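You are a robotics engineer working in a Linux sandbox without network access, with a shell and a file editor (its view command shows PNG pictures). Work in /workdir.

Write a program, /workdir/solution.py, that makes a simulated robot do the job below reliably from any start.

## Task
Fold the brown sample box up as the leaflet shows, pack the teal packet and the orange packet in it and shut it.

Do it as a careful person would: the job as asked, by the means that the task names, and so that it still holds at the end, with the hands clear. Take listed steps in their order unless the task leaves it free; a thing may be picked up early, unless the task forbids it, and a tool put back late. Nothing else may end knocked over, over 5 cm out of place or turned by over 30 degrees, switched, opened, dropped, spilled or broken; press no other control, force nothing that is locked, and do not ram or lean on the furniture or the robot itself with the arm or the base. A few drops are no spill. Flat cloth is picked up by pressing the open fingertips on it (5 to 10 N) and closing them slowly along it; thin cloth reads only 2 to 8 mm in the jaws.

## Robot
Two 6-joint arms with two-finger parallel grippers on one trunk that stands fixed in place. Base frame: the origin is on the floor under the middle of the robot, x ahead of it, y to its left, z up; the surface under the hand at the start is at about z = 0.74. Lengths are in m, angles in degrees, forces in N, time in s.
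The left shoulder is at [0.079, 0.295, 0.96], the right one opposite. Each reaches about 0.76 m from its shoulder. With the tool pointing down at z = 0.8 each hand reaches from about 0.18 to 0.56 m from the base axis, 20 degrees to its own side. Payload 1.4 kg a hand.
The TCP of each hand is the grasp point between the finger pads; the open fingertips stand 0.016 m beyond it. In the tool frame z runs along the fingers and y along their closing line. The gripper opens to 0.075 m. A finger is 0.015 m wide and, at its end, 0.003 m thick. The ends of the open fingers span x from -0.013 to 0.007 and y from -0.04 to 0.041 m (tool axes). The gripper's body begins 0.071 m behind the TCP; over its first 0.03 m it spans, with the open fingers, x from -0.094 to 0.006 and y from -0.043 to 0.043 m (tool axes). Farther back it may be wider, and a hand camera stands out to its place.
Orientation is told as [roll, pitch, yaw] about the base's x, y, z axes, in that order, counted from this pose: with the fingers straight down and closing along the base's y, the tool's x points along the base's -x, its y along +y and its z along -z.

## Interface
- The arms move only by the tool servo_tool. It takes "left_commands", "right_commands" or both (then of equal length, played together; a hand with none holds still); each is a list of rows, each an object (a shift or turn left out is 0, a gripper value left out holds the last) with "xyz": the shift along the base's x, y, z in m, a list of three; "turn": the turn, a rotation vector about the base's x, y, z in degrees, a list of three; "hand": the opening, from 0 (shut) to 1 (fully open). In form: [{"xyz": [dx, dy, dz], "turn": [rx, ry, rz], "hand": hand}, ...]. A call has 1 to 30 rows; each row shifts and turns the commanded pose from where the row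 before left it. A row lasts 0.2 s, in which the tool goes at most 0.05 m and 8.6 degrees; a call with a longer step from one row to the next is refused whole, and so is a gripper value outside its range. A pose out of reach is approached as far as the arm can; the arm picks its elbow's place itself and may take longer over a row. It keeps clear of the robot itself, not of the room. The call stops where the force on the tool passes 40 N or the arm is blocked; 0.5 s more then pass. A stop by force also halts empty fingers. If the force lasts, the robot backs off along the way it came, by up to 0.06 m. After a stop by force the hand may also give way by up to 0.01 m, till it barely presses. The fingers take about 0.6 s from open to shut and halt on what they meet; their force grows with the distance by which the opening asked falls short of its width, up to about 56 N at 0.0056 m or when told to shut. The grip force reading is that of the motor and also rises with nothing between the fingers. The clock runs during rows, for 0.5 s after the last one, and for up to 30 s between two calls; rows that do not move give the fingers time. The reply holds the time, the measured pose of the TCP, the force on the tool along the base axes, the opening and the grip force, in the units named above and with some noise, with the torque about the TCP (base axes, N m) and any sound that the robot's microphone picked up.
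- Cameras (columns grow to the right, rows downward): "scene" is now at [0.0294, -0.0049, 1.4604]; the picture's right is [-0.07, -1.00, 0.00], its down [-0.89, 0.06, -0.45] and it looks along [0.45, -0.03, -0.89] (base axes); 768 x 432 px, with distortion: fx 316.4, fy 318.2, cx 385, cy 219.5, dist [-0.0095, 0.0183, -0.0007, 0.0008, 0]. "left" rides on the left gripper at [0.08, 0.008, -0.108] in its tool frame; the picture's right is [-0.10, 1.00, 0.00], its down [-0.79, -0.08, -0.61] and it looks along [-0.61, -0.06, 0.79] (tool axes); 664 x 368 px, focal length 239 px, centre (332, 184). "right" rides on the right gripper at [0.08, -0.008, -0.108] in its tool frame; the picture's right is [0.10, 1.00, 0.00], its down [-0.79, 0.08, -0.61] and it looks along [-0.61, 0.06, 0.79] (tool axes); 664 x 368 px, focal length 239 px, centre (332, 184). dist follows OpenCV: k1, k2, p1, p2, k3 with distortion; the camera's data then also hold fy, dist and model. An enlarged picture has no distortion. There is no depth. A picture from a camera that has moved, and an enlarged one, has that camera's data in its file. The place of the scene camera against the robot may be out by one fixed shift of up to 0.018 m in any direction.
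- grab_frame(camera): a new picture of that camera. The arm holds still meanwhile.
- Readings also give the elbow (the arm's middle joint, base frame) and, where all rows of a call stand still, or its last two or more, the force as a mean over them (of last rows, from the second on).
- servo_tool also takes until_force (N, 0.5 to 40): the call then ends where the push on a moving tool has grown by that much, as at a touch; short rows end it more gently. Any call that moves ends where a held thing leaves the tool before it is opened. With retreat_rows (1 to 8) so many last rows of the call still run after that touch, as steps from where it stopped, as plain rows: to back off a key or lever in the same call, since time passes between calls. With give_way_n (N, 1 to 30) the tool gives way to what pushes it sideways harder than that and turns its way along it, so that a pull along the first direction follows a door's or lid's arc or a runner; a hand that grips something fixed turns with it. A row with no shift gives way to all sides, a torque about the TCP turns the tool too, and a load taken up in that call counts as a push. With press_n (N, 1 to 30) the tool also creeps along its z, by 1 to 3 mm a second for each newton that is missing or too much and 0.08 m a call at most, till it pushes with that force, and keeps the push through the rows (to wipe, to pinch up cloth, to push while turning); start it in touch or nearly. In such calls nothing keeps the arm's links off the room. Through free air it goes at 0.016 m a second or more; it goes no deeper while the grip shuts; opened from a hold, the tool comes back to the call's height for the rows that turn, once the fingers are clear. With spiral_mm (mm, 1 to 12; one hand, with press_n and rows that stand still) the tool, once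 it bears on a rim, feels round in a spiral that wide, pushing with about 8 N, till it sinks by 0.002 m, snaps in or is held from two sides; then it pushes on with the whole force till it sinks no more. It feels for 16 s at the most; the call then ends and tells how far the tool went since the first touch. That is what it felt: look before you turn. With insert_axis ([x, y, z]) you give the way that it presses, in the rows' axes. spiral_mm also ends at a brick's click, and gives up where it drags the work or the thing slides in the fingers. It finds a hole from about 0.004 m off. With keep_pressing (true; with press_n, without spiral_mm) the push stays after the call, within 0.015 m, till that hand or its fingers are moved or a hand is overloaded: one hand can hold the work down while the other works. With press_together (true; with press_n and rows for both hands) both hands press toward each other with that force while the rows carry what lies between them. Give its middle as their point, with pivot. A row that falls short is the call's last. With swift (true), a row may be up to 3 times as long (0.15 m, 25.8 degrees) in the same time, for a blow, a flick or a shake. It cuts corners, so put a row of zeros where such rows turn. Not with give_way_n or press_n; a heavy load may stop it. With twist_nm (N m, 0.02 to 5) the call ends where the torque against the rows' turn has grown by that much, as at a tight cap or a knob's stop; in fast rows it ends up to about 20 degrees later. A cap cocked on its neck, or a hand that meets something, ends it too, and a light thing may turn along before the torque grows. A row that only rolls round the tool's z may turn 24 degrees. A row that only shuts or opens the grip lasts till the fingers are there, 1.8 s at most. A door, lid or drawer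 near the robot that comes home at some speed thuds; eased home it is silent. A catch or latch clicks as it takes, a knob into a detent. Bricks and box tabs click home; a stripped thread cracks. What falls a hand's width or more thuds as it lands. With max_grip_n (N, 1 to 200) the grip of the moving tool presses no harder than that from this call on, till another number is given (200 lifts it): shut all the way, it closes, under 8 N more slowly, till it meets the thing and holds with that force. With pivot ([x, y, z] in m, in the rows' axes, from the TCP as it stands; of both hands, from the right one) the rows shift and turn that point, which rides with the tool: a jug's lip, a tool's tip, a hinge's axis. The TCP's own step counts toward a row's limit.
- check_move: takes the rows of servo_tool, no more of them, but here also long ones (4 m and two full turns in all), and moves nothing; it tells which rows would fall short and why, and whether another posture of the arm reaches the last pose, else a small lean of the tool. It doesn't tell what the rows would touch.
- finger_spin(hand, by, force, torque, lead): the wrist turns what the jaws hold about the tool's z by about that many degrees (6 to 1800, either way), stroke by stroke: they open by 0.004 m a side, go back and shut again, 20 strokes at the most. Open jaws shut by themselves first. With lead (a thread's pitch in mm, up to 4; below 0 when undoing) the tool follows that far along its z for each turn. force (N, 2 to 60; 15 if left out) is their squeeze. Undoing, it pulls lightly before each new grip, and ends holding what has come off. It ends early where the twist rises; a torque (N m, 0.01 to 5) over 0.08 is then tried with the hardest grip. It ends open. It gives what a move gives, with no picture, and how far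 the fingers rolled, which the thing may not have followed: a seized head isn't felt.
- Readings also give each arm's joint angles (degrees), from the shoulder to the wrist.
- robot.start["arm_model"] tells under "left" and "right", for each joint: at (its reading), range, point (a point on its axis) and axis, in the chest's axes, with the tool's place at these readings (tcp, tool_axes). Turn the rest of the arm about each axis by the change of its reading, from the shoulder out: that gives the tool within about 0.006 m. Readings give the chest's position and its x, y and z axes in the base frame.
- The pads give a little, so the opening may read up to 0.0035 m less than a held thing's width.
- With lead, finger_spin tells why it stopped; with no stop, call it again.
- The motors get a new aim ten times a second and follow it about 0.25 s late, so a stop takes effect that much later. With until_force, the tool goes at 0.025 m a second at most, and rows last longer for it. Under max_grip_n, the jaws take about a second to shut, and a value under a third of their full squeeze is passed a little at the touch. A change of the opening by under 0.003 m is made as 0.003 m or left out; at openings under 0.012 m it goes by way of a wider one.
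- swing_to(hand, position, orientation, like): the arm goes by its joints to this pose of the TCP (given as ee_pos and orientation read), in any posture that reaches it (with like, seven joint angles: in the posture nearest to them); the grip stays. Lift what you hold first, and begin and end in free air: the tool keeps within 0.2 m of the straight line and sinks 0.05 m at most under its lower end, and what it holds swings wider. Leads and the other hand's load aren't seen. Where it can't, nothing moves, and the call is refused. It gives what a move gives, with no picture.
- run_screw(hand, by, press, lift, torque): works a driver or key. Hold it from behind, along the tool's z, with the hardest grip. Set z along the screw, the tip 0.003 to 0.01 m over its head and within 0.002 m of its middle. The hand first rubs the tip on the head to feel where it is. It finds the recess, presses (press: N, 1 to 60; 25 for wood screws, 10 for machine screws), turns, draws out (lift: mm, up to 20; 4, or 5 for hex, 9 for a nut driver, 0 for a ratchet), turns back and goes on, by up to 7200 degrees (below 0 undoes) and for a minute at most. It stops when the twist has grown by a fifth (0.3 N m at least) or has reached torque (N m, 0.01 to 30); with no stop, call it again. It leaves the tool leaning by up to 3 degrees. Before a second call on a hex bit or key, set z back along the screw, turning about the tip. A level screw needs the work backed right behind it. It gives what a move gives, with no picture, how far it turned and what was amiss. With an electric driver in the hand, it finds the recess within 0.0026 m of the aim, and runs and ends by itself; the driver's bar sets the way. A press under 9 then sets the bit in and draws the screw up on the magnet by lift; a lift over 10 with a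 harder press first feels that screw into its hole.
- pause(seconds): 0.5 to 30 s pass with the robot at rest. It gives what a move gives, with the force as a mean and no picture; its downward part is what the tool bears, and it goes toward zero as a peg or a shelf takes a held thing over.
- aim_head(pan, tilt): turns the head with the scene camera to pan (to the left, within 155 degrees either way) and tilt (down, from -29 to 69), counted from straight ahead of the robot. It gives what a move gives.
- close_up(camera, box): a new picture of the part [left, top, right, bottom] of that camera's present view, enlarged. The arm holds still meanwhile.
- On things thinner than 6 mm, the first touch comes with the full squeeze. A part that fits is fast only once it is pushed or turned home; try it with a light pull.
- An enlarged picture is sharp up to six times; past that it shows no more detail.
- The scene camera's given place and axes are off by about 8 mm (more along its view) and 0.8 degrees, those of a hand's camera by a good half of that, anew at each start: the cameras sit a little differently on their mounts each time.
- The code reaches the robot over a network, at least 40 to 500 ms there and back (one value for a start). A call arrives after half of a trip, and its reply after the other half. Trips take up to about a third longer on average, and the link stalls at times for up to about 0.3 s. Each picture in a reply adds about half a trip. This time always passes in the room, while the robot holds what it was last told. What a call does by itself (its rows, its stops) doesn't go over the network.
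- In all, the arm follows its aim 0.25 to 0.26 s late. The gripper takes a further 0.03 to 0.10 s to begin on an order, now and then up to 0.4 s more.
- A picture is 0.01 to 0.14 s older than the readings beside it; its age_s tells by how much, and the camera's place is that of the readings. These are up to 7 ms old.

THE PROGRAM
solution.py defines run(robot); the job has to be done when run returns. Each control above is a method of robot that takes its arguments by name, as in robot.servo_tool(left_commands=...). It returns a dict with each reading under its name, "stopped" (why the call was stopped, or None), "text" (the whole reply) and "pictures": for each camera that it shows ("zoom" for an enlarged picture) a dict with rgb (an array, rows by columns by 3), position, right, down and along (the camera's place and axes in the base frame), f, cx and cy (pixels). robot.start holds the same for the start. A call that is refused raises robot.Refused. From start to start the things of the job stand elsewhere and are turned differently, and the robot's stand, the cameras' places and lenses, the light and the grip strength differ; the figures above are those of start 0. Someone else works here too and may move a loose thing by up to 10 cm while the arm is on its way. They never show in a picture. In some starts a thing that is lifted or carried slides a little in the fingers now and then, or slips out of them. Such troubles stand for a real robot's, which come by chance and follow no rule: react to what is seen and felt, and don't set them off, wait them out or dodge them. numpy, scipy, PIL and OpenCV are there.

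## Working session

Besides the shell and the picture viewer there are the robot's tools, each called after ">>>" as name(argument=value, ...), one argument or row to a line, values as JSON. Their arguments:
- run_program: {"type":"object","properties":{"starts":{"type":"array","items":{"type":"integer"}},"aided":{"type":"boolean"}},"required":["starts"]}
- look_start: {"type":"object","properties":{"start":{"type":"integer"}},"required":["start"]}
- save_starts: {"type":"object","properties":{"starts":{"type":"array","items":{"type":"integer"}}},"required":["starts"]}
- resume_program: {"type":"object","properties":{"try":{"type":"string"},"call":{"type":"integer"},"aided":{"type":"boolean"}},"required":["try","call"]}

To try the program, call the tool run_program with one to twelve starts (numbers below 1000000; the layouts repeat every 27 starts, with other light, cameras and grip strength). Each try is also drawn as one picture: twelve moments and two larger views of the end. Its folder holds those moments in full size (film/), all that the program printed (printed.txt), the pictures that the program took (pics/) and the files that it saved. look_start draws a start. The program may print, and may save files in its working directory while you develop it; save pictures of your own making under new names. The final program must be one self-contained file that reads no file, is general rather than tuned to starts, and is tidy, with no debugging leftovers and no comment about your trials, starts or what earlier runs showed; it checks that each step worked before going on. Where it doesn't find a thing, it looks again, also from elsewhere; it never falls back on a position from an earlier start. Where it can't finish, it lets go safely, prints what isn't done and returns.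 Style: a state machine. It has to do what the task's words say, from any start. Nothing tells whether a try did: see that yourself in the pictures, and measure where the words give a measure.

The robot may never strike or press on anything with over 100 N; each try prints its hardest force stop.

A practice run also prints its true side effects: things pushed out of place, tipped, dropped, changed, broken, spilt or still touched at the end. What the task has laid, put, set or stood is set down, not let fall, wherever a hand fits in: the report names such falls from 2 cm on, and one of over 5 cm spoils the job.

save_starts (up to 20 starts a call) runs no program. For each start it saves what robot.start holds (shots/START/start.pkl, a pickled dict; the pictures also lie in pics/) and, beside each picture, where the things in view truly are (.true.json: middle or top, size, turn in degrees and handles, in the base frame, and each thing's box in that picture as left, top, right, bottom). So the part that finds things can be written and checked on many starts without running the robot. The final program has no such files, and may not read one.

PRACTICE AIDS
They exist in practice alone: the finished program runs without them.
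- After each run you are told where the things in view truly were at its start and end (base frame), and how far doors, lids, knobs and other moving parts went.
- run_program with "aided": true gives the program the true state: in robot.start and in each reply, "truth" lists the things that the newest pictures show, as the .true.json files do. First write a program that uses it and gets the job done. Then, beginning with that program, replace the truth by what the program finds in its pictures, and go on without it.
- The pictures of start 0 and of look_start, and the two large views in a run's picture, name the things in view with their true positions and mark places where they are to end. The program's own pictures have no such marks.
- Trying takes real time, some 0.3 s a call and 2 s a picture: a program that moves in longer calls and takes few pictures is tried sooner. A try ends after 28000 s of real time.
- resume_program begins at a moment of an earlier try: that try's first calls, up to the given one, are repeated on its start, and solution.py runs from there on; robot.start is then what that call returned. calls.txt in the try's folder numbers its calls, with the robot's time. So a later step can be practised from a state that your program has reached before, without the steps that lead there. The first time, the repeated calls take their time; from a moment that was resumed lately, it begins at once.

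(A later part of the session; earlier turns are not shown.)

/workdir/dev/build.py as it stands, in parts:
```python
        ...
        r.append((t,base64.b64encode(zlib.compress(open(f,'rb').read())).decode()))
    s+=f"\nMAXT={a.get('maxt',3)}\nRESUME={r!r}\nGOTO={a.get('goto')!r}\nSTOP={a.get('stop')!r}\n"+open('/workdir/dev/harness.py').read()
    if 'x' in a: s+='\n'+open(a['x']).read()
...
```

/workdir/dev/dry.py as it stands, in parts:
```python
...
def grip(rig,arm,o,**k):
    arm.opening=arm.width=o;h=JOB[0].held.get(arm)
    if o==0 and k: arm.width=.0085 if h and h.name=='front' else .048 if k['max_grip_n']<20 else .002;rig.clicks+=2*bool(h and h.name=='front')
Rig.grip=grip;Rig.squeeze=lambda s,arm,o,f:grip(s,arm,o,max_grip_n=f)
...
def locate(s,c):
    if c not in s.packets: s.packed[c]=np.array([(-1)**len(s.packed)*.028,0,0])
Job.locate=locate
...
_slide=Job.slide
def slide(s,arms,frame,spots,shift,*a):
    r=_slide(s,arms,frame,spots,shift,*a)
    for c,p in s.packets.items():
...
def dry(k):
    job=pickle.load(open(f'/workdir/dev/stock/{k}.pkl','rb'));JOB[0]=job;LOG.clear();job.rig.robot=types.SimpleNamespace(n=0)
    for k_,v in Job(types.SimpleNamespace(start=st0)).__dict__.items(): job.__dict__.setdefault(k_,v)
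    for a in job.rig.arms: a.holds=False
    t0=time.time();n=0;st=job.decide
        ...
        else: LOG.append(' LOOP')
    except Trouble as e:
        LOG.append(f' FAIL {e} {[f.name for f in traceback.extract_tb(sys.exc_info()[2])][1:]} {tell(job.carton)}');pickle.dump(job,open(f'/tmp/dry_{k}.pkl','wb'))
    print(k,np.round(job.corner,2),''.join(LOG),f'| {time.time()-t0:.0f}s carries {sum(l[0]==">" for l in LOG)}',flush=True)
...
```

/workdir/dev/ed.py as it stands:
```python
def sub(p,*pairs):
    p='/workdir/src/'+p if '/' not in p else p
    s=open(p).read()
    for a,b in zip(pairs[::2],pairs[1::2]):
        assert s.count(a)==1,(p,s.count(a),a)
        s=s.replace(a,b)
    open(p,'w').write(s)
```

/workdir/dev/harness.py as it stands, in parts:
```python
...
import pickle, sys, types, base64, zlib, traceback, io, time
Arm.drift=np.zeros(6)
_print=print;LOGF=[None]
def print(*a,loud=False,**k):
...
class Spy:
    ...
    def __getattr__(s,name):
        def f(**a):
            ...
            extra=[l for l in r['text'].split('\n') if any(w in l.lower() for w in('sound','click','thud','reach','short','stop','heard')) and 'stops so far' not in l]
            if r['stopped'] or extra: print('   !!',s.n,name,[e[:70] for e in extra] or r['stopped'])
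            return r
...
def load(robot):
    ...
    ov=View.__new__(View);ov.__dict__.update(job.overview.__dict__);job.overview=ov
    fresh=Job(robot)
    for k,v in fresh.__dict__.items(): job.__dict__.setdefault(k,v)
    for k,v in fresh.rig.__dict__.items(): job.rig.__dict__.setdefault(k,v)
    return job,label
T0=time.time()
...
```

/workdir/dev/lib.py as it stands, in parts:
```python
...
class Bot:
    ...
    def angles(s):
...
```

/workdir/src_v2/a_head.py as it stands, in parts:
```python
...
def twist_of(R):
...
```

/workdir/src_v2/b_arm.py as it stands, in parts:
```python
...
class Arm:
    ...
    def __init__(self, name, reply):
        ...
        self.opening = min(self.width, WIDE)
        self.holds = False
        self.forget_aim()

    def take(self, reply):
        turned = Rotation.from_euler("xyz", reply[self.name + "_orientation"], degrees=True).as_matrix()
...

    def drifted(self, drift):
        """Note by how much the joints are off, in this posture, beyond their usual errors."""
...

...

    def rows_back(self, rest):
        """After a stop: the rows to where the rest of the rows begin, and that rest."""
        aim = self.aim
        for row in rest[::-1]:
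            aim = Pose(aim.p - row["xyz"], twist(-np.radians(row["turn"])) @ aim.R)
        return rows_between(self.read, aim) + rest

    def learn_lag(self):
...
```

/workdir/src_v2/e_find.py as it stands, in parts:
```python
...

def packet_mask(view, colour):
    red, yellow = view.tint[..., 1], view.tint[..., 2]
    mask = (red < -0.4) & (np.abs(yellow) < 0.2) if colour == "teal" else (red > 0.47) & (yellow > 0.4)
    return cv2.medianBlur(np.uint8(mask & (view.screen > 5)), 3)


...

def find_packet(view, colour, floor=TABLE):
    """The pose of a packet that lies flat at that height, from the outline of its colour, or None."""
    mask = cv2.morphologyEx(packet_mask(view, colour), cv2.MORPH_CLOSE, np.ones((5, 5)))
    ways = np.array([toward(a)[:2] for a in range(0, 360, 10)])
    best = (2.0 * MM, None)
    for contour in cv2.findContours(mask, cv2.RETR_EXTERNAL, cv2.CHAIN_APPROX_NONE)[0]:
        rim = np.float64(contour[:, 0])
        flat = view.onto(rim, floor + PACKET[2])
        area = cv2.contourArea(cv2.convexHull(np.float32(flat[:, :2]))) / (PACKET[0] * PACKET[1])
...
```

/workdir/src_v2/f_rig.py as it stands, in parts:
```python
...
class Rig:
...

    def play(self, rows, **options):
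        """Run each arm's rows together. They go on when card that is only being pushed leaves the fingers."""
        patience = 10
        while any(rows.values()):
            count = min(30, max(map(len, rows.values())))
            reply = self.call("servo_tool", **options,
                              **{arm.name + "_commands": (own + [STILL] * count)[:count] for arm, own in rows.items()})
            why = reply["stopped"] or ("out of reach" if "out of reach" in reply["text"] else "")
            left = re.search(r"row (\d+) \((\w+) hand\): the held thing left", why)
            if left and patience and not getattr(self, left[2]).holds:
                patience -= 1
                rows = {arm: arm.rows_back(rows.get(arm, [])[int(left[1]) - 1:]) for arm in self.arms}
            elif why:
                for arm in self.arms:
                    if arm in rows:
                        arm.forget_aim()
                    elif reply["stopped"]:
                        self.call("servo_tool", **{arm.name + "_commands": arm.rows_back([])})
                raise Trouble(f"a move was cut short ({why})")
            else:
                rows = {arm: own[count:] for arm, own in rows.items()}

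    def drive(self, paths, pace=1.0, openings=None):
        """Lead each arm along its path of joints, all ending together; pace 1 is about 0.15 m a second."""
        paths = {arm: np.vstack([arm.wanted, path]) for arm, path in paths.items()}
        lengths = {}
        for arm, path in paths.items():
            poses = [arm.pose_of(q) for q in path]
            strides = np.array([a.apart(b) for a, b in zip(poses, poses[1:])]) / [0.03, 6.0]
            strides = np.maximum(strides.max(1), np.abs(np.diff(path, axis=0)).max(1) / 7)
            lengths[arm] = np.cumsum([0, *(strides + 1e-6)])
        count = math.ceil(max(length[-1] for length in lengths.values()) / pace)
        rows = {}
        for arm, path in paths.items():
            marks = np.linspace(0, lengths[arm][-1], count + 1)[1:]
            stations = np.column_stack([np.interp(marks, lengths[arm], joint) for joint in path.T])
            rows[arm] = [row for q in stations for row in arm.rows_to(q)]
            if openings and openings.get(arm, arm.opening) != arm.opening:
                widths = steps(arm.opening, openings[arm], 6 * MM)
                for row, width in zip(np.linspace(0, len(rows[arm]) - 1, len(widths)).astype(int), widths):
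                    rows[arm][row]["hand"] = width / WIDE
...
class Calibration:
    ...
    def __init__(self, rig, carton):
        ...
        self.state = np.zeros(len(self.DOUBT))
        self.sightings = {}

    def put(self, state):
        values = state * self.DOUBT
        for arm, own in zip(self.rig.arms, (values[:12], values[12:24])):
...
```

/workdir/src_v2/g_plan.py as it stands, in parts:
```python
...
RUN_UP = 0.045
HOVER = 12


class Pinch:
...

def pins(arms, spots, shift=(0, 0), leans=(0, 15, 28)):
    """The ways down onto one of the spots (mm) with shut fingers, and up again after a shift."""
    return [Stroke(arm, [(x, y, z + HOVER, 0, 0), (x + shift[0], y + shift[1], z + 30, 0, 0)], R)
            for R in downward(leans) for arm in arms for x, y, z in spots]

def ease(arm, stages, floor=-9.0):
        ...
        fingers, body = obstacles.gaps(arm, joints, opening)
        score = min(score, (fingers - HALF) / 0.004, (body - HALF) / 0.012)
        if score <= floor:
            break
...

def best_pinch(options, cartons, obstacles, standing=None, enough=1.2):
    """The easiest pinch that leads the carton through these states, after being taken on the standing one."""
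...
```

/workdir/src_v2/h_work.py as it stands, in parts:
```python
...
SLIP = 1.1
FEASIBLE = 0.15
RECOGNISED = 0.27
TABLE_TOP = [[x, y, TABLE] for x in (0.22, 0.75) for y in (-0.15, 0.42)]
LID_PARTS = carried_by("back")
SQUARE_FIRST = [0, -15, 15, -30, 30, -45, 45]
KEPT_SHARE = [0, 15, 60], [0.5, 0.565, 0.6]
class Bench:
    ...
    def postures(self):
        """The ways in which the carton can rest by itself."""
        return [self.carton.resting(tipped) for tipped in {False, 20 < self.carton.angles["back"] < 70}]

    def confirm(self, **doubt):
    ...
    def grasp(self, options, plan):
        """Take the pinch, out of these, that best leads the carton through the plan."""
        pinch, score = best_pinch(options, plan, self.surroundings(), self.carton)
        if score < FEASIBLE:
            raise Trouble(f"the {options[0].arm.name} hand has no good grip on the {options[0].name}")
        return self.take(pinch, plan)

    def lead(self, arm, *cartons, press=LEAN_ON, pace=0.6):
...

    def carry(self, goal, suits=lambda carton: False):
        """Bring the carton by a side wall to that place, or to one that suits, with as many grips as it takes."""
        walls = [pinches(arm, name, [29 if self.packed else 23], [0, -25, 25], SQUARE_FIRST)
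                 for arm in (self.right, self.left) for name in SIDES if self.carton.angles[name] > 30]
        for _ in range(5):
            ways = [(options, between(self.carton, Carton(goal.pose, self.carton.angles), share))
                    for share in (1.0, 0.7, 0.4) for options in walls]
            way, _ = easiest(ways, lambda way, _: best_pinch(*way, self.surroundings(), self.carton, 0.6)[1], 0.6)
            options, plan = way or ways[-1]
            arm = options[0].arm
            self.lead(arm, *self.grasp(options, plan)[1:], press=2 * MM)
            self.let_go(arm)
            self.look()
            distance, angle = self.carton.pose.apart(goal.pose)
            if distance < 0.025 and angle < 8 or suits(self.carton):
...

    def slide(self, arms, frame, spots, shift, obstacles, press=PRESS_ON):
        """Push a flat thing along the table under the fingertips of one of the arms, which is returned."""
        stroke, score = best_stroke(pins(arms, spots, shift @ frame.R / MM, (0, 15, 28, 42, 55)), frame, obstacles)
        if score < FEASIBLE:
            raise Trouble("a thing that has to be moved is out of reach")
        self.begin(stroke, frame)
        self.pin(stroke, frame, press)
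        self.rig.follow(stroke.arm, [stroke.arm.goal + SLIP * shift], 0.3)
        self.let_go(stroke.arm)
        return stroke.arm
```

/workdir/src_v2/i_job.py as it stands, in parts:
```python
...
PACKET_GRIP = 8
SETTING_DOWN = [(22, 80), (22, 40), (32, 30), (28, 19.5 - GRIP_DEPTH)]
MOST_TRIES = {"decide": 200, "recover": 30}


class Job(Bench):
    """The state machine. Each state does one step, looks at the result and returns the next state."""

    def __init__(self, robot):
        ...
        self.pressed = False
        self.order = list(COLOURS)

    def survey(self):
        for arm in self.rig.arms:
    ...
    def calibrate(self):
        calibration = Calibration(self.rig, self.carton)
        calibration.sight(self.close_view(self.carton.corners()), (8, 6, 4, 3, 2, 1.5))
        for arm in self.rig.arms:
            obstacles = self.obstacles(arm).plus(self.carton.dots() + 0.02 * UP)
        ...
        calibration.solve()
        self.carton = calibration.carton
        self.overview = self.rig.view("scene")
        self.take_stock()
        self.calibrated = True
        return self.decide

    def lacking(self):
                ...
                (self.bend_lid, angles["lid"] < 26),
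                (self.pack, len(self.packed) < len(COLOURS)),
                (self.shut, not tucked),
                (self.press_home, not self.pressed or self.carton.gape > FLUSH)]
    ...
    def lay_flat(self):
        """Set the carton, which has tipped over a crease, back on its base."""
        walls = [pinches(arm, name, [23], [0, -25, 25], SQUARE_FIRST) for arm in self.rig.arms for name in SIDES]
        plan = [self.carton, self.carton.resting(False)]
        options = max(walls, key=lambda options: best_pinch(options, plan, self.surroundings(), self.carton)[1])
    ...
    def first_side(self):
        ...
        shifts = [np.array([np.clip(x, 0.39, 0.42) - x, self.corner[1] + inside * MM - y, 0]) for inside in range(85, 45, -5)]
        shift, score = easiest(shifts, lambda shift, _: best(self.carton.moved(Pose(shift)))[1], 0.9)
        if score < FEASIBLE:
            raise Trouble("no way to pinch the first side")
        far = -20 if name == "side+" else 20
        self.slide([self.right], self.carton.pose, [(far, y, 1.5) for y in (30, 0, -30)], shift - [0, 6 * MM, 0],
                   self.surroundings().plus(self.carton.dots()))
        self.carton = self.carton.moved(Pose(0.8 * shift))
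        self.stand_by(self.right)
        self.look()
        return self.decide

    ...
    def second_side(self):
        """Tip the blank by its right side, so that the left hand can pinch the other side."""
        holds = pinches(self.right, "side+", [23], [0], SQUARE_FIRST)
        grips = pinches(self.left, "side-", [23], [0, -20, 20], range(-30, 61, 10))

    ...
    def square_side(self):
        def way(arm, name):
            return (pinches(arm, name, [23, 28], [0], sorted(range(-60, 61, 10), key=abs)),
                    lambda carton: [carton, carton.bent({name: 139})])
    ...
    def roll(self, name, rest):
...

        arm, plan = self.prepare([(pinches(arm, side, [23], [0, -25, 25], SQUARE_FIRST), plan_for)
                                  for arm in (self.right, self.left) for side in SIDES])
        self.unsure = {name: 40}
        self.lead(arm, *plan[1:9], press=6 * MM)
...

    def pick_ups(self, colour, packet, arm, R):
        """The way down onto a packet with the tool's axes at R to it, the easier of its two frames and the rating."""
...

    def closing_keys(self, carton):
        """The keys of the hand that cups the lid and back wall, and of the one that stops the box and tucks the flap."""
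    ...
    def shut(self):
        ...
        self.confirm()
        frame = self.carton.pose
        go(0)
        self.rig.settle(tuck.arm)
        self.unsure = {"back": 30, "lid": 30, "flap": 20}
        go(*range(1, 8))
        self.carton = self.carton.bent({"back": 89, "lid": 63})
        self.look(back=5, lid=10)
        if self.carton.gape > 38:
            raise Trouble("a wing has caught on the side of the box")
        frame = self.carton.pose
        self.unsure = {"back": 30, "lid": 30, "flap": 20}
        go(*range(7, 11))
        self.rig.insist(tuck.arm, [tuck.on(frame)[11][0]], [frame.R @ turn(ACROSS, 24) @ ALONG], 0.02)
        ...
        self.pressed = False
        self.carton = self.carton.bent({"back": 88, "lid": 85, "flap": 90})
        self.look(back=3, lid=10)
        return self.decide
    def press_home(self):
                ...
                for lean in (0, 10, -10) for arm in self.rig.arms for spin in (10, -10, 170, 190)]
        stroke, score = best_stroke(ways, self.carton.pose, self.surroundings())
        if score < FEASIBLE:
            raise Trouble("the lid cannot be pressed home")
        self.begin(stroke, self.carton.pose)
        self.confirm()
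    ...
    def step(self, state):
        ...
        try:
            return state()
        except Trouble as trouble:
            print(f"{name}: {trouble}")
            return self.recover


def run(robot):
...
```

```bash
cd /workdir; cat > /tmp/e.py <<'E'
exec(open('/workdir/dev/ed.py').read())
sub('b_arm.py',
'''        self.holds = False
        self.forget_aim()
''','''        self.holds = False
        self.mishaps = []
        self.forget_aim()
''',
'''    def drifted(self, drift):''','''    def trust(self, joints):
        """A rating that is low near the postures in which this arm has just had trouble."""
        return min((0.3 + np.abs(joints - posture).max() / 30 for posture in self.mishaps), default=2.0)

    def drifted(self, drift):''',
'''    def rows_back(self, rest):
        """After a stop: the rows to where the rest of the rows begin, and that rest."""
        aim = self.aim
        for row in rest[::-1]:
            aim = Pose(aim.p - row["xyz"], twist(-np.radians(row["turn"])) @ aim.R)
        return rows_between(self.read, aim) + rest
''','''    def aim_before(self, rest):
        """Where the arm aims while these of its rows are still to be run."""
        aim = self.aim
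        for row in rest[::-1]:
            aim = Pose(aim.p - row["xyz"], twist(-np.radians(row["turn"])) @ aim.R)
        return aim

    def rows_back(self, rest):
        """After a stop: the rows to where the rest of the rows begin, and that rest."""
        return rows_between(self.read, self.aim_before(rest)) + rest

    def fall_short(self, rest, distance, angle):
        """Note that the row before this rest has fallen short by so much, and so will the rest."""
        aim = self.aim_before(rest)
        spin = capped(twist_of(self.read.R @ aim.R.T), math.radians(angle))
        self.aim = Pose(self.aim.p + capped(self.read.p - aim.p, distance), twist(spin) @ self.aim.R)
''')
s=open('/workdir/src/f_rig.py').read()
a=s.index('    def play(self');b=s.index('    def drive(self')
s=s[:a]+'''    def play(self, rows, **options):
        """Run each arm's rows together."""
        patience = 10
        while any(rows.values()):
            count = min(30, max(map(len, rows.values())))
            reply = self.call("servo_tool", **options,
                              **{arm.name + "_commands": (own + [STILL] * count)[:count] for arm, own in rows.items()})
            if reply["stopped"]:
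                rows = self.after_stop(rows, reply["stopped"], patience)
            elif "out of reach" in reply["text"]:
                rows = self.after_shortfall(rows, reply["text"], patience)
            else:
                rows = {arm: own[count:] for arm, own in rows.items()}
                continue
            patience -= 1

    def after_stop(self, rows, why, patience):
        """The rows that go on, if all that happened is that card which was only being pushed left the fingers."""
        left = re.search(r"row (\\d+) \\((\\w+) hand\\): the held thing left", why)
        if left and patience and not getattr(self, left[2]).holds:
            return {arm: arm.rows_back(rows.get(arm, [])[int(left[1]) - 1:]) for arm in self.arms}
        for arm in self.arms:
            if arm in rows:
                arm.forget_aim()
            else:
                self.call("servo_tool", **{arm.name + "_commands": arm.rows_back([])})
        raise Trouble(f"a move was cut short ({why})")

    def after_shortfall(self, rows, text, patience):
        """The rows that go on, if a row was only just out of reach."""
        shorts = re.findall(r"(left|right) hand out of reach.*?row (\\d+).*?short by ([\\d.]+) m and ([\\d.]+) degrees", text)
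        done = min((int(row) for _, row, _, _ in shorts), default=30)
        rows, slight = {arm: own[done:] for arm, own in rows.items()}, bool(shorts and patience)
        for name, _, distance, angle in shorts:
            arm = getattr(self, name)
            arm.fall_short(rows.get(arm, []), float(distance), float(angle))
            slight &= float(distance) < 0.012 and float(angle) < 6
        if slight:
            return rows
        for arm, rest in rows.items():
            arm.aim, arm.wanted = arm.aim_before(rest), arm.joints
        raise Trouble("a move led out of reach")

'''+s[b:]
open('/workdir/src/f_rig.py','w').write(s)
sub('f_rig.py','''        self.sightings = {}

''','''        self.sightings = {}
        self.put(self.state)

''')
sub('e_find.py',
'''def packet_mask(view, colour):
    red, yellow = view.tint[..., 1], view.tint[..., 2]
    mask = (red < -0.4) & (np.abs(yellow) < 0.2) if colour == "teal" else (red > 0.47) & (yellow > 0.4)
    return cv2.medianBlur(np.uint8(mask & (view.screen > 5)), 3)
''','''def packet_mask(view, colour, glare=0):
    """Where the view shows that colour, which glare (0 to 2) makes paler."""
    red, yellow = view.tint[..., 1], view.tint[..., 2]
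    if colour == "teal":
        mask = (red < -0.4 + 0.11 * glare) & (np.abs(yellow) < 0.2 + 0.05 * glare)
    else:
        mask = (red > 0.47 - 0.07 * glare) & (yellow > 0.4 - 0.17 * glare)
    return cv2.medianBlur(np.uint8(mask & (view.screen > 5)), 3)
''',
'''def find_packet(view, colour, floor=TABLE):
    """The pose of a packet that lies flat at that height, from the outline of its colour, or None."""
    mask = cv2.morphologyEx(packet_mask(view, colour), cv2.MORPH_CLOSE, np.ones((5, 5)))
    ways = np.array([toward(a)[:2] for a in range(0, 360, 10)])
    best = (2.0 * MM, None)
    for contour in cv2.findContours(mask, cv2.RETR_EXTERNAL, cv2.CHAIN_APPROX_NONE)[0]:
        rim = np.float64(contour[:, 0])
''','''def rims_of(view, colour):
    """The outlines of all patches of that colour, allowing for more or less glare."""
    masks = [cv2.morphologyEx(packet_mask(view, colour, glare), cv2.MORPH_CLOSE, np.ones((5, 5))) for glare in range(3)]
    return [np.float64(contour[:, 0]) for mask in masks
            for contour in cv2.findContours(mask, cv2.RETR_EXTERNAL, cv2.CHAIN_APPROX_NONE)[0]
            if len(contour) > 30 and masks[0][tuple(np.int32(np.mgrid[:1].T * 0))].size]


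def find_packet(view, colour, floor=TABLE):
    """The pose of a packet that lies flat at that height, from the outline of its colour, or None."""
    ways = np.array([toward(a)[:2] for a in range(0, 360, 10)])
    best = (2.0 * MM, None)
    for rim in rims_of(view, colour):
''')
s=open('/workdir/src/e_find.py').read()
a=s.index('def rims_of');b=s.index('def find_packet')
s=s[:a]+'''def rims_of(view, colour):
    """The outlines of the patches that are partly of that colour, allowing for more or less glare on the rest."""
    masks = [cv2.morphologyEx(packet_mask(view, colour, glare), cv2.MORPH_CLOSE, np.ones((5, 5))) for glare in range(3)]
    for mask in masks:
        for contour in cv2.findContours(mask, cv2.RETR_EXTERNAL, cv2.CHAIN_APPROX_NONE)[0]:
            x, y, width, height = cv2.boundingRect(contour)
            if len(contour) > 30 and masks[0][y:y + height, x:x + width].mean() > 0.12:
                yield np.float64(contour[:, 0])


'''+s[b:]
open('/workdir/src/e_find.py','w').write(s)
sub('g_plan.py',
'''HOVER = 12
''','''HOVER = 12
FEASIBLE = 0.15
''',
'''def pins(arms, spots, shift=(0, 0), leans=(0, 15, 28)):
    """The ways down onto one of the spots (mm) with shut fingers, and up again after a shift."""
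    return [Stroke(arm, [(x, y, z + HOVER, 0, 0), (x + shift[0], y + shift[1], z + 30, 0, 0)], R)
''','''def pins(arms, spots, leans=(0, 15, 28)):
    """The ways down onto one of the spots (mm) with shut fingers, and up again."""
    return [Stroke(arm, [(x, y, z + HOVER, 0, 0), (x, y, z + 30, 0, 0)], R)
''',
'''        score = min(score, (fingers - HALF) / 0.004, (body - HALF) / 0.012)
''','''        score = min(score, (fingers - HALF) / 0.004, (body - HALF) / 0.012, arm.trust(joints))
''',
'''def best_pinch(options''','''def feasible(rated, purpose):
    """The option, provided that its rating will do."""
    option, score = rated
    if score < FEASIBLE:
        raise Trouble(f"there is no way to {purpose}")
    return option


def best_pinch(options''')
sub('h_work.py',
'''FEASIBLE = 0.15
''','',
'''SQUARE_FIRST =''','''SPRUNG_OPEN, SHUT = {"back": 46, "lid": 39, "flap": 56}, {"back": 88, "lid": 88, "flap": 90}
SQUARE_FIRST =''',
'''        return [self.carton.resting(tipped) for tipped in {False, 20 < self.carton.angles["back"] < 70}]
''','''        if self.carton.angles["back"] > 70:
            return [self.carton.laid().bent(angles) for angles in (SHUT if self.carton.gape > 16 else {}, SPRUNG_OPEN)]
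        return [self.carton.resting(tipped) for tipped in {False, self.carton.angles["back"] > 20}]
''',
'''        pinch, score = best_pinch(options, plan, self.surroundings(), self.carton)
        if score < FEASIBLE:
            raise Trouble(f"the {options[0].arm.name} hand has no good grip on the {options[0].name}")
        return self.take(pinch, plan)
''','''        rated = best_pinch(options, plan, self.surroundings(), self.carton)
        return self.take(feasible(rated, f"pinch the {options[0].name}"), plan)
''',
'''        walls = [pinches(arm, name, [29 if self.packed else 23], [0, -25, 25], SQUARE_FIRST)
                 for arm in (self.right, self.left) for name in SIDES if self.carton.angles[name] > 30]
        for _ in range(5):
            ways = [(options, between(self.carton, Carton(goal.pose, self.carton.angles), share))
                    for share in (1.0, 0.7, 0.4) for options in walls]
            way, _ = easiest(ways, lambda way, _: best_pinch(*way, self.surroundings(), self.carton, 0.6)[1], 0.6)
            options, plan = way or ways[-1]
            arm = options[0].arm
            self.lead(arm, *self.grasp(options, plan)[1:], press=2 * MM)
            self.let_go(arm)
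            self.look()
''','''        walls = [self.wall_pinches(arm, name) for arm in (self.right, self.left) for name in SIDES
                 if self.carton.angles[name] > 30]
        for _ in range(5):
            ways = [(options, between(self.carton, Carton(goal.pose, self.carton.angles), share))
                    for share in (1.0, 0.7, 0.4) for options in walls]
            way, score = easiest(ways, lambda way, _: best_pinch(*way, self.surroundings(), self.carton, 0.6)[1], 0.6)
            if score < FEASIBLE:
                spots = [(x, y, 19.5 if self.packed else 1.5) for x in (0, -30, 30) for y in (0, -25, 25)]
                self.drag(self.rig.arms, spots, capped((goal.pose.p - self.carton.pose.p) * [1, 1, 0], 0.07))
            else:
                arm = way[0][0].arm
                self.lead(arm, *self.grasp(*way)[1:], press=2 * MM)
                self.let_go(arm)
                self.look()
''',
'''    def carry(self, goal''','''    def wall_pinches(self, arm, name):
        """Pinches on a side wall that keep above the packets, and above the table where the wall leans far out."""
        out = 29 if self.packed or self.carton.angles[name] < 45 else 23
        return pinches(arm, name, [out], [0, -25, 25], SQUARE_FIRST)

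    def carry(self, goal''',
'''    def slide(self, arms, frame, spots, shift, obstacles, press=PRESS_ON):
        """Push a flat thing along the table under the fingertips of one of the arms, which is returned."""
        stroke, score = best_stroke(pins(arms, spots, shift @ frame.R / MM, (0, 15, 28, 42, 55)), frame, obstacles)
        if score < FEASIBLE:
            raise Trouble("a thing that has to be moved is out of reach")
        self.begin(stroke, frame)
''','''    def slide(self, arms, frame, spots, shift, around, own=NOTHING, press=PRESS_ON):
        """Push a thing, with its own points, along the table under the fingertips of an arm, which is returned."""
        ends = [(frame + way, around.plus(own + way)) for way in (0 * shift, shift)]
        rated = easiest(pins(arms, spots, (0, 15, 28, 42, 55)), lambda pin, floor: min(pin.rate(*end, floor) for end in ends))
        stroke = feasible(rated, "slide a thing that has to be moved")
        self.begin(stroke, frame)
''',
'''        self.let_go(stroke.arm)
        return stroke.arm
''','''        self.let_go(stroke.arm)
        return stroke.arm

    def drag(self, arms, spots, shift):
        """Slide the carton under fingertips on one of these spots (mm) of its base."""
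        before = self.carton
        arm = self.slide(arms, before.pose, spots, shift, self.surroundings(), before.dots())
        self.carton = before.moved(Pose(0.85 * shift))
        self.stand_by(arm)
        self.look()
''')
sub('i_job.py',
'SAG = 7','SAG = 12',
'''SETTING_DOWN = [(22, 80), (22, 40), (32, 30), (28, 19.5 - GRIP_DEPTH)]
''','''PACKET_GRIPS = [turn(ACROSS, lean) @ axes(-UP, flip * ACROSS) for lean, flip in ((15, -1), (0, 1), (27, -1), (9, -1))]
SETTING_DOWN = [(22, 80), (22, 40), (32, 30), (28, 19.5 - GRIP_DEPTH)]
''',
'''        self.order = list(COLOURS)
''','''        self.order = list(COLOURS)
        self.laid = set()
''',
'''        calibration.sight(self.close_view(self.carton.corners()), (8, 6, 4, 3, 2, 1.5))
        for arm''','''        before = self.close_view(self.carton.corners())
        calibration.sight(before, (8, 6, 4, 3, 2, 1.5))
        for arm''',
'''        self.carton = calibration.carton
''','''        self.carton = calibration.carton
        before.place(self.rig.camera_of(before))
        then, now = (measured(self.carton, [view], {}).carton for view in (before, self.close_view(self.carton.corners())))
        if np.abs(then.corners() - now.corners()).max() > 5 * MM:
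            raise Trouble("the blank was moved meanwhile")
''',
'''                (self.pack, len(self.packed) < len(COLOURS)),
''','''                (self.reseat, set(self.packed) - self.laid),
                (self.pack, len(self.packed) < len(COLOURS)),
''',
'''        walls = [pinches(arm, name, [23], [0, -25, 25], SQUARE_FIRST) for arm in self.rig.arms for name in SIDES]
''','''        walls = [self.wall_pinches(arm, name) for arm in self.rig.arms for name in SIDES]
''',
'''        shift, score = easiest(shifts, lambda shift, _: best(self.carton.moved(Pose(shift)))[1], 0.9)
        if score < FEASIBLE:
            raise Trouble("no way to pinch the first side")
        far = -20 if name == "side+" else 20
        self.slide([self.right], self.carton.pose, [(far, y, 1.5) for y in (30, 0, -30)], shift - [0, 6 * MM, 0],
                   self.surroundings().plus(self.carton.dots()))
        self.carton = self.carton.moved(Pose(0.8 * shift))
        self.stand_by(self.right)
        self.look()
''','''        shift = feasible(easiest(shifts, lambda shift, _: best(self.carton.moved(Pose(shift)))[1], 0.9), "pinch a side")
        far = -20 if name == "side+" else 20
        self.drag([self.right], [(far, y, 1.5) for y in (30, 0, -30)], shift - [0, 6 * MM, 0])
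''',
'''        holds = pinches(self.right, "side+", [23], [0], SQUARE_FIRST)
''','''        if self.carton.angles["side+"] < 45:
            return self.square_side
        holds = pinches(self.right, "side+", [23], [0], SQUARE_FIRST)
''',
'''pinches(arm, name, [23, 28], [0], sorted''','''pinches(arm, name, [23, 28, 33], [0], sorted''',
'''        arm, plan = self.prepare([(pinches(arm, side, [23], [0, -25, 25], SQUARE_FIRST), plan_for)
                                  for arm in (self.right, self.left) for side in SIDES])
''','''        arm, plan = self.prepare([(self.wall_pinches(arm, side), plan_for)
                                  for arm in (self.right, self.left) for side in SIDES])
''',
'''        if self.carton.gape > 38:
            raise Trouble("a wing has caught on the side of the box")
        frame = self.carton.pose
        self.unsure = {"back": 30, "lid": 30, "flap": 20}
''','''        frame = self.carton.pose
        self.unsure = {"back": 10, "lid": 10, "flap": 20, **dict.fromkeys(WINGS, 8)}
        if self.carton.gape > 47:
            raise Trouble("a wing has caught on the side of the box")
''',
'''        self.carton = self.carton.bent({"back": 88, "lid": 85, "flap": 90})
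''','''        self.carton = self.carton.bent(SHUT)
''',
'''        stroke, score = best_stroke(ways, self.carton.pose, self.surroundings())
        if score < FEASIBLE:
            raise Trouble("the lid cannot be pressed home")
        self.begin''','''        self.arrange(lambda carton: best_stroke(ways, carton.pose, self.surroundings())[1], yaws=[self.carton.yaw])
        stroke = best_stroke(ways, self.carton.pose, self.surroundings())[0]
        self.begin''',
'''        try:
            return state()
        except Trouble as trouble:
            print(f"{name}: {trouble}")
            return self.recover
''','''        try:
            following = state()
        except (Trouble, ValueError) as trouble:
            print(f"{name}: {trouble}")
            for arm in self.rig.arms:
                arm.mishaps.append(arm.joints)
            return self.recover
        if name not in MOST_TRIES:
            for arm in self.rig.arms:
                arm.mishaps.clear()
        return following
''')
s=open('/workdir/src/i_job.py').read()
a=s.index('    def pick_ups(self');b=s.index('    def closing_keys(self')
s=s[:a]+'''    def way_onto(self, colour, packet, arm, R, carton):
        """The way down onto a packet with the tool's axes at R to it, the easier of its two frames and the rating."""
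        stroke = Stroke(arm, [(0, 0, 60, 0, 70), (0, 0, 9 - GRIP_DEPTH, 0, 70)], R)
        frames = [packet @ Pose(R=turn(UP, half)) for half in (0, 180)]
        around = self.surroundings(but=colour).plus(carton.dots())
        return stroke, *easiest(frames, lambda frame, floor: stroke.rate(frame, around, floor))

    def grips_on(self, colour, packet):
        """Each arm and tool axes by which the packet can be taken across its width."""
        return [(arm, R) for R in PACKET_GRIPS for arm in self.rig.arms
                if self.way_onto(colour, packet, arm, R, self.carton)[2] > 0.4]

    def way_in(self, carton, options, also=lambda stroke: 2.0):
        """The easiest of these strokes into the box, which may brush its side walls, and its rating."""
        walls = Obstacles(self.corner, self.things).plus(carton.dots(set(HINGES) - set(SIDES)))

        def rate(stroke, floor):
            score = stroke.rate(carton.pose, walls, floor)
            return min(score, also(stroke)) if score > floor else score

        return easiest(options, rate, 0.9)

    def draw_near(self):
        """Slide a packet that is hard to take toward the nearest place where it is easy, or make room for that."""
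        colour = min(self.packets, key=self.order.index)
        packet, around = self.packets[colour], self.surroundings(but=colour).plus(self.carton.dots())
        rest = cKDTree(around.points)

        def rate(shift, _):
            swept = np.vstack([packet(PACKET_CORNERS) + part * shift for part in (0.25, 0.5, 0.75, 1)])
            free = min(rest.query(swept)[0].min(), (swept[:, :2] - self.corner).min()) > 0.012
            return len(self.grips_on(colour, packet + 0.75 * shift)) if free else -1

        shift, count = easiest([far * toward(way) for far in steps(0.04, 0.24, 0.041) for way in range(0, 360, 20)], rate, 3)
        if count < 1:
            self.order.reverse()
            self.arrange(lambda carton: cdist(carton.corners(), [packet.p - 0.1 * ACROSS]).min() / 0.1 - 0.8)
        else:
            self.slide(self.rig.arms, packet, [(0, 0, 9)], capped(shift, 0.1), around, press=LEAN_ON)
        return self.decide

    def pack(self):
        """Take the next packet to a free half of the box, which is first put where that is easy."""
        for colour in [colour for colour in COLOURS if colour not in self.packed]:
            self.locate(colour)
        if not self.packets or set(self.packed) - self.laid:
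            return self.decide
        colour, *later = sorted(self.packets, key=self.order.index)
        grips = {colour: self.grips_on(colour, packet) for colour, packet in self.packets.items()}
        if len(grips[colour]) < 2:
            return self.draw_near
        half = self.free_half(colour)

        def best(carton, colour, half):
            return self.way_in(carton, [setting_down(half, *grip) for grip in grips[colour]],
                               lambda put: self.way_onto(colour, self.packets[colour], put.arm, put.R, carton)[2])

        def rate(carton):
            score = best(carton, colour, half)[1]
            for other in later:
                score = min(score, max(0.5, best(carton, other, -half)[1])) if score > 0.5 and grips[other] else score
            return min(score, max(0.5, self.closing_team(carton)[2])) if score > 0.5 else score

        self.arrange(rate, yaws=range(-210, 31, 15))
        put = feasible(best(self.carton, colour, half), f"pack the {colour} packet")
        self.pick_up(colour, *self.way_onto(colour, self.packets[colour], put.arm, put.R, self.carton)[:2])
        self.make_way(put.arm, put.sweep(self.carton.pose))
        self.bring(put.arm, put.on(self.carton.pose)[0][0])
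        self.confirm()
        self.set_down(colour, put)
        return self.decide

    def free_half(self, colour):
        """The half of the box (1 or -1 along its x) that the other packet leaves to this one."""
        taken = [place[0] for other, place in self.packed.items() if other != colour]
        return -1 if sum(taken) > 0 else 1

    def pick_up(self, colour, stroke, frame):
        """Centre the hand over a packet on the table by its own camera, and lift it."""
        arm = stroke.arm
        self.begin(stroke, frame)
        for tolerance in (25 * MM, 6 * MM):
            seen = find_packet(self.rig.view(arm.name), colour)
            if not seen or np.linalg.norm(seen.p - frame.p) > tolerance:
                raise Trouble(f"the {colour} packet is not where it was")
            frame = min((seen @ Pose(R=turn(UP, half)) for half in (0, 180)), key=lambda pose: pose.apart(frame)[1])
            self.rig.follow(arm, [stroke.on(frame)[0][0]])
            self.rig.settle(arm)
        self.lift(colour, arm, stroke.on(frame)[1][0])

    def lift(self, colour, arm, grip):
        """Go down round a packet till the fingertips touch what it lies on, rise a little, take it and raise it."""
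        self.rig.follow(arm, [grip + -13 * MM * UP], 0.2)
        self.rig.follow(arm, [grip + (arm.pose.p[2] - grip.p[2] + 5 * MM) * UP], 0.2)
        self.rig.settle(arm, 2 * MM)
        self.held[arm] = True
        if not self.rig.hold(arm, PACKET_GRIP, PACKET[0], 5 * MM):
            raise Trouble(f"the fingers did not close on the {colour} packet")
        del self.held[arm]
        self.packets.pop(colour, None)
        self.packed.pop(colour, None)
        self.laid.discard(colour)
        self.load = arm, arm.pose
        self.withdraw(arm, 0.055 * UP)

    def bring(self, arm, pose):
        """Travel with a packet in the fingers."""
        obstacles = self.obstacles(arm)
        self.travel(arm, pose, None, obstacles.plus(*(obstacles.points + 0.025 * toward(way) for way in range(0, 360, 90))))
        if abs(arm.width - PACKET[0]) > 5 * MM:
            raise Trouble("the packet has left the fingers")

    def set_down(self, colour, put):
        """Lower a packet onto the base of the box, let go and see where it lies."""
        arm, (above, inside, beside, down) = put.arm, (pose for pose, _ in put.on(self.carton.pose))
        for pose in (above, inside):
            self.rig.follow(arm, [pose], 0.3)
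            self.rig.settle(arm, 1.5 * MM)
        self.rig.follow(arm, [beside, down + -4 * MM * UP], GENTLY)
        if arm.pose.p[2] - down.p[2] > PACKET[2] or abs(arm.width - PACKET[0]) > 5 * MM:
            raise Trouble(f"the {colour} packet was not brought down to the base")
        self.rig.grip(arm, arm.width + 7 * MM)
        self.load = None
        self.laid.add(colour)
        self.rig.follow(arm, [beside, inside, above], 0.3)
        self.look()
        self.locate(colour)

    def reseat(self):
        """Take up a packet that has dropped into the box, if the fingers fit round it, and set it down properly."""
        colour = min(set(self.packed) - self.laid)
        self.laid.add(colour)
        x, y, _ = self.packed[colour] / MM
        keys = [(np.clip(x, -25, 25), np.clip(y, 3, 12), z, 0, 60) for z in (80, 19.5 - GRIP_DEPTH)]
        take, score = self.way_in(self.carton, [Stroke(arm, keys, R) for R in PACKET_GRIPS for arm in self.rig.arms])
        if abs(x) < 32 and score > FEASIBLE:
            self.begin(take, self.carton.pose)
            self.confirm()
            (above, _), (grip, _) = take.on(self.carton.pose)
            self.rig.follow(take.arm, [above])
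            self.rig.settle(take.arm)
            half = self.free_half(colour) if len(self.packed) > 1 else math.copysign(1, x)
            self.lift(colour, take.arm, grip)
            self.set_down(colour, setting_down(half, take.arm, take.R))
        return self.decide

'''+s[b:]
s=s.replace('''

class Job(Bench):''','''

def setting_down(half, arm, R):
    """The stroke that puts a packet into one half of the box, with a finger sliding down close to the side wall."""
    return Stroke(arm, [(half * x, 5, z, 0, 54) for x, z in SETTING_DOWN], R)


class Job(Bench):''')
open('/workdir/src/i_job.py','w').write(s)
sub('/workdir/dev/harness.py',"[e[:70] for e in extra]","[e.replace('hand out of reach, approached as far as the arm can','OOR')[:150 if 'reach' in e else 70] for e in extra]",
"                except Trouble as e:\n","                except (Trouble,ValueError) as e:\n",
"Arm.drift=np.zeros(6)\n","Arm.drift=np.zeros(6);Arm.mishaps=[]\n",
"    fresh=Job(robot)\n","    fresh=Job(robot)\n    if 'laid' not in job.__dict__: job.laid=set(job.packed)\n    for a in job.rig.arms: a.mishaps=list(a.mishaps)\n")
sub('/workdir/dev/dry.py',"def slide(s,arms,frame,spots,shift,*a):\n    r=_slide(s,arms,frame,spots,shift,*a)","def slide(s,arms,frame,spots,shift,*a,**k):\n    r=_slide(s,arms,frame,spots,shift,*a,**k)",
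"a.holds=False","a.holds=False;a.mishaps=[]")
E
python3 /tmp/e.py && python3 dev/build.py && nproc && (for g in "0 1 2 3 4 5 6" "7 8 9 10 11 12 13" "14 15 16 17 18 19 20" "21 22 23 24 25 26"; do OMP_NUM_THREADS=1 python3 dev/dry.py $g > /tmp/dry_$(echo $g|cut -d' ' -f1).txt 2>&1 & done; sleep 400; cat /tmp/dry_*.txt | sed 's/ s1:.* lid:/ .. lid:/')
```

```text
2
Traceback (most recent call last):
  File "/workdir/dev/dry.py", line 53, in <module>
    for k in sys.argv[1:]: dry(int(k))
                           ~~~^^^^^^^^
  File "/workdir/dev/dry.py", line 46, in dry
    LOG.append(' '+AB.get(st.__name__,st.__name__)+':');t=time.time();st=st()
                                                                         ~~^^
  File "/workdir/src/i_job.py", line 499, in pack
    self.pick_up(colour, *self.way_onto(colour, self.packets[colour], put.arm, put.R, self.carton)[:2])
    ~~~~~~~~~~~~^^^^^^^^^^^^^^^^^^^^^^^^^^^^^^^^^^^^^^^^^^^^^^^^^^^^^^^^^^^^^^^^^^^^^^^^^^^^^^^^^^^^^^^
  File "/workdir/src/i_job.py", line 522, in pick_up
    self.lift(colour, arm, stroke.on(frame)[1][0])
    ~~~~~~~~~^^^^^^^^^^^^^^^^^^^^^^^^^^^^^^^^^^^^^
  File "/workdir/src/i_job.py", line 530, in lift
    if not self.rig.hold(arm, PACKET_GRIP, PACKET[0], 5 * MM):
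           ~~~~~~~~~~~~~^^^^^^^^^^^^^^^^^^^^^^^^^^^^^^^^^^^^^
  File "/workdir/src/f_rig.py", line 209, in hold
    self.grip(arm, 0.0, max_grip_n=force)
    ~~~~~~~~~^^^^^^^^^^^^^^^^^^^^^^^^^^^^
  File "/workdir/dev/dry.py", line 12, in grip
    if o==0 and k: arm.width=.0085 if h and h.name=='front' else .048 if k['max_grip_n']<20 else .002;rig.clicks+=2*bool(h and h.name=='front')
                                            ^^^^^^
AttributeError: 'bool' object has no attribute 'name'
Traceback (most recent call last):
  File "/workdir/dev/dry.py", line 53, in <module>
    for k in sys.argv[1:]: dry(int(k))
                           ~~~^^^^^^^^
  File "/workdir/dev/dry.py", line 46, in dry
    LOG.append(' '+AB.get(st.__name__,st.__name__)+':');t=time.time();st=st()
                                                                         ~~^^
  File "/workdir/src/i_job.py", line 499, in pack
    self.pick_up(colour, *self.way_onto(colour, self.packets[colour], put.arm, put.R, self.carton)[:2])
    ~~~~~~~~~~~~^^^^^^^^^^^^^^^^^^^^^^^^^^^^^^^^^^^^^^^^^^^^^^^^^^^^^^^^^^^^^^^^^^^^^^^^^^^^^^^^^^^^^^^
  File "/workdir/src/i_job.py", line 522, in pick_up
    self.lift(colour, arm, stroke.on(frame)[1][0])
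    ~~~~~~~~~^^^^^^^^^^^^^^^^^^^^^^^^^^^^^^^^^^^^^
  File "/workdir/src/i_job.py", line 530, in lift
    if not self.rig.hold(arm, PACKET_GRIP, PACKET[0], 5 * MM):
           ~~~~~~~~~~~~~^^^^^^^^^^^^^^^^^^^^^^^^^^^^^^^^^^^^^
  File "/workdir/src/f_rig.py", line 209, in hold
    self.grip(arm, 0.0, max_grip_n=force)
    ~~~~~~~~~^^^^^^^^^^^^^^^^^^^^^^^^^^^^
  File "/workdir/dev/dry.py", line 12, in grip
    if o==0 and k: arm.width=.0085 if h and h.name=='front' else .048 if k['max_grip_n']<20 else .002;rig.clicks+=2*bool(h and h.name=='front')
                                            ^^^^^^
AttributeError: 'bool' object has no attribute 'name'
Traceback (most recent call last):
  File "/workdir/dev/dry.py", line 53, in <module>
    for k in sys.argv[1:]: dry(int(k))
                           ~~~^^^^^^^^
  File "/workdir/dev/dry.py", line 46, in dry
    LOG.append(' '+AB.get(st.__name__,st.__name__)+':');t=time.time();st=st()
                                                                         ~~^^
  File "/workdir/src/i_job.py", line 499, in pack
    self.pick_up(colour, *self.way_onto(colour, self.packets[colour], put.arm, put.R, self.carton)[:2])
    ~~~~~~~~~~~~^^^^^^^^^^^^^^^^^^^^^^^^^^^^^^^^^^^^^^^^^^^^^^^^^^^^^^^^^^^^^^^^^^^^^^^^^^^^^^^^^^^^^^^
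  File "/workdir/src/i_job.py", line 522, in pick_up
    self.lift(colour, arm, stroke.on(frame)[1][0])
    ~~~~~~~~~^^^^^^^^^^^^^^^^^^^^^^^^^^^^^^^^^^^^^
  File "/workdir/src/i_job.py", line 530, in lift
    if not self.rig.hold(arm, PACKET_GRIP, PACKET[0], 5 * MM):
           ~~~~~~~~~~~~~^^^^^^^^^^^^^^^^^^^^^^^^^^^^^^^^^^^^^
  File "/workdir/src/f_rig.py", line 209, in hold
    self.grip(arm, 0.0, max_grip_n=force)
    ~~~~~~~~~^^^^^^^^^^^^^^^^^^^^^^^^^^^^
  File "/workdir/dev/dry.py", line 12, in grip
    if o==0 and k: arm.width=.0085 if h and h.name=='front' else .048 if k['max_grip_n']<20 else .002;rig.clicks+=2*bool(h and h.name=='front')
                                            ^^^^^^
AttributeError: 'bool' object has no attribute 'name'
Traceback (most recent call last):
  File "/workdir/dev/dry.py", line 53, in <module>
    for k in sys.argv[1:]: dry(int(k))
                           ~~~^^^^^^^^
  File "/workdir/dev/dry.py", line 46, in dry
    LOG.append(' '+AB.get(st.__name__,st.__name__)+':');t=time.time();st=st()
                                                                         ~~^^
  File "/workdir/src/i_job.py", line 499, in pack
    self.pick_up(colour, *self.way_onto(colour, self.packets[colour], put.arm, put.R, self.carton)[:2])
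    ~~~~~~~~~~~~^^^^^^^^^^^^^^^^^^^^^^^^^^^^^^^^^^^^^^^^^^^^^^^^^^^^^^^^^^^^^^^^^^^^^^^^^^^^^^^^^^^^^^^
  File "/workdir/src/i_job.py", line 522, in pick_up
    self.lift(colour, arm, stroke.on(frame)[1][0])
    ~~~~~~~~~^^^^^^^^^^^^^^^^^^^^^^^^^^^^^^^^^^^^^
  File "/workdir/src/i_job.py", line 530, in lift
    if not self.rig.hold(arm, PACKET_GRIP, PACKET[0], 5 * MM):
           ~~~~~~~~~~~~~^^^^^^^^^^^^^^^^^^^^^^^^^^^^^^^^^^^^^
  File "/workdir/src/f_rig.py", line 209, in hold
    self.grip(arm, 0.0, max_grip_n=force)
    ~~~~~~~~~^^^^^^^^^^^^^^^^^^^^^^^^^^^^
  File "/workdir/dev/dry.py", line 12, in grip
    if o==0 and k: arm.width=.0085 if h and h.name=='front' else .048 if k['max_grip_n']<20 else .002;rig.clicks+=2*bool(h and h.name=='front')
                                            ^^^^^^
AttributeError: 'bool' object has no attribute 'name'
```

```bash
cd /workdir; python3 - <<'E'
exec(open('/workdir/dev/ed.py').read())
sub('/workdir/dev/dry.py',"h=JOB[0].held.get(arm)\n","h=JOB[0].held.get(arm);h=h if isinstance(h,Pinch) else None\n",
"    job=pickle.load(open(f'/workdir/dev/stock/{k}.pkl','rb'));","    job=pickle.load(open(f'/workdir/dev/stock/{k}.pkl','rb')) if str(k).isdigit() else pickle.load(open(sorted(glob.glob(f'/workdir/runs/{k}/ck_*pack.pkl'))[0],'rb'))[0];",
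"for k in sys.argv[1:]: dry(int(k))","for k in sys.argv[1:]: dry(k)",
"np.array([(-1)**len(s.packed)*.028,0,0])","np.array([s.free_half(c)*.028,0,0])")
E
(OMP_NUM_THREADS=1 python3 dev/dry.py 074_start{27,33,36,37,38,39,40,42,47} > /tmp/dry_a.txt 2>&1 & OMP_NUM_THREADS=1 python3 dev/dry.py 074_start{50,53} 073_start{1,2,3,4,5,7,11} > /tmp/dry_b.txt 2>&1; wait); cat /tmp/dry_[ab].txt | cut -c1-300
```

```text
074_start27 [ 0.2  -0.19]  pack:>(42,5,-150)R pack: shut: press_home: | 31s carries 1
074_start33 [ 0.27 -0.18]  pack:>(42,-6,-150)R pack: draw_near:DRAG pack: shut: press_home: | 33s carries 1
074_start36 [ 0.21 -0.23]  pack:>(38,-3,-150)R pack: shut: press_home: | 20s carries 1
074_start37 [ 0.19 -0.23]  pack:>(38,-7,-150)R pack: shut: press_home: | 12s carries 1
074_start38 [ 0.3  -0.28]  pack:>(42,-4,-150)R pack: draw_near:DRAG pack: draw_near:DRAG pack: shut: press_home: | 15s carries 1
074_start39 [ 0.31 -0.12]  pack: pack: shut: press_home: | 4s carries 0
074_start40 [ 0.22 -0.19]  pack:>(46,-3,150)R FAIL the carton could not be brought into place ['pack', 'arrange', 'carry', 'carry'] (458,-27) yaw 49.3 b=36 l=38 fl=53 w+=104 w-=104 | 19s carries 1
074_start42 [ 0.2  -0.28]  pack: pack: FAIL there is no place for the carton that suits the next step ['pack', 'arrange'] (378,-159) yaw -170.1 b=38 l=38 fl=56 w+=98 w-=104 | 17s carries 0
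074_start47 [ 0.3  -0.28]  pack: draw_near:DRAG pack: pack:>(38,-16,-165)R shut: press_home: | 23s carries 1
074_start50 [ 0.19 -0.22]  pack: pack:>(38,-6,-165)R shut: press_home: | 16s carries 1
074_start53 [ 0.2  -0.19]  pack:>(38,-3,-165)L pack: shut: press_home: | 10s carries 1
073_start1 [ 0.19 -0.23]  pack:>(38,-11,-150)R pack: shut: press_home: | 7s carries 1
073_start2 [ 0.3  -0.32]  pack: pack: draw_near:DRAG pack:>(38,-4,-150)R shut: press_home: | 20s carries 1
073_start3 [ 0.25 -0.28]  pack: draw_near:DRAG pack:>(38,-8,165)RR pack: shut: press_home: | 36s carries 1
073_start4 [ 0.21 -0.24]  pack: draw_near:DRAG pack: pack: draw_near:DRAG pack:>(38,-4,-150)R shut: press_home: | 31s carries 1
073_start5 [ 0.26 -0.27]  pack: draw_near:DRAG pack:>(38,-7,-150)R pack: shut: press_home: | 16s carries 1
073_start7 [ 0.27 -0.29]  pack: pack: draw_near:DRAG pack: draw_near:DRAG pack: shut: press_home: | 7s carries 0
Traceback (most recent call last):
  File "/workdir/dev/dry.py", line 53, in <module>
    for k in sys.argv[1:]: dry(k)
                           ~~~^^^
  File "/workdir/dev/dry.py", line 38, in dry
    job=pickle.load(open(f'/workdir/dev/stock/{k}.pkl','rb')) if str(k).isdigit() else pickle.load(open(sorted(glob.glob(f'/workdir/runs/{k}/ck_*pack.pkl'))[0],'rb'))[0];JOB[0]=job;LOG.clear();job.rig.robot=types.SimpleNamespace(n=0)
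                                                                                                        ~~~~~~~~~~~~~~~~~~~~~~~~~~~~~~~~~~~~~~~~~~~~~~~~~~~~^^^
IndexError: list index out of range
```

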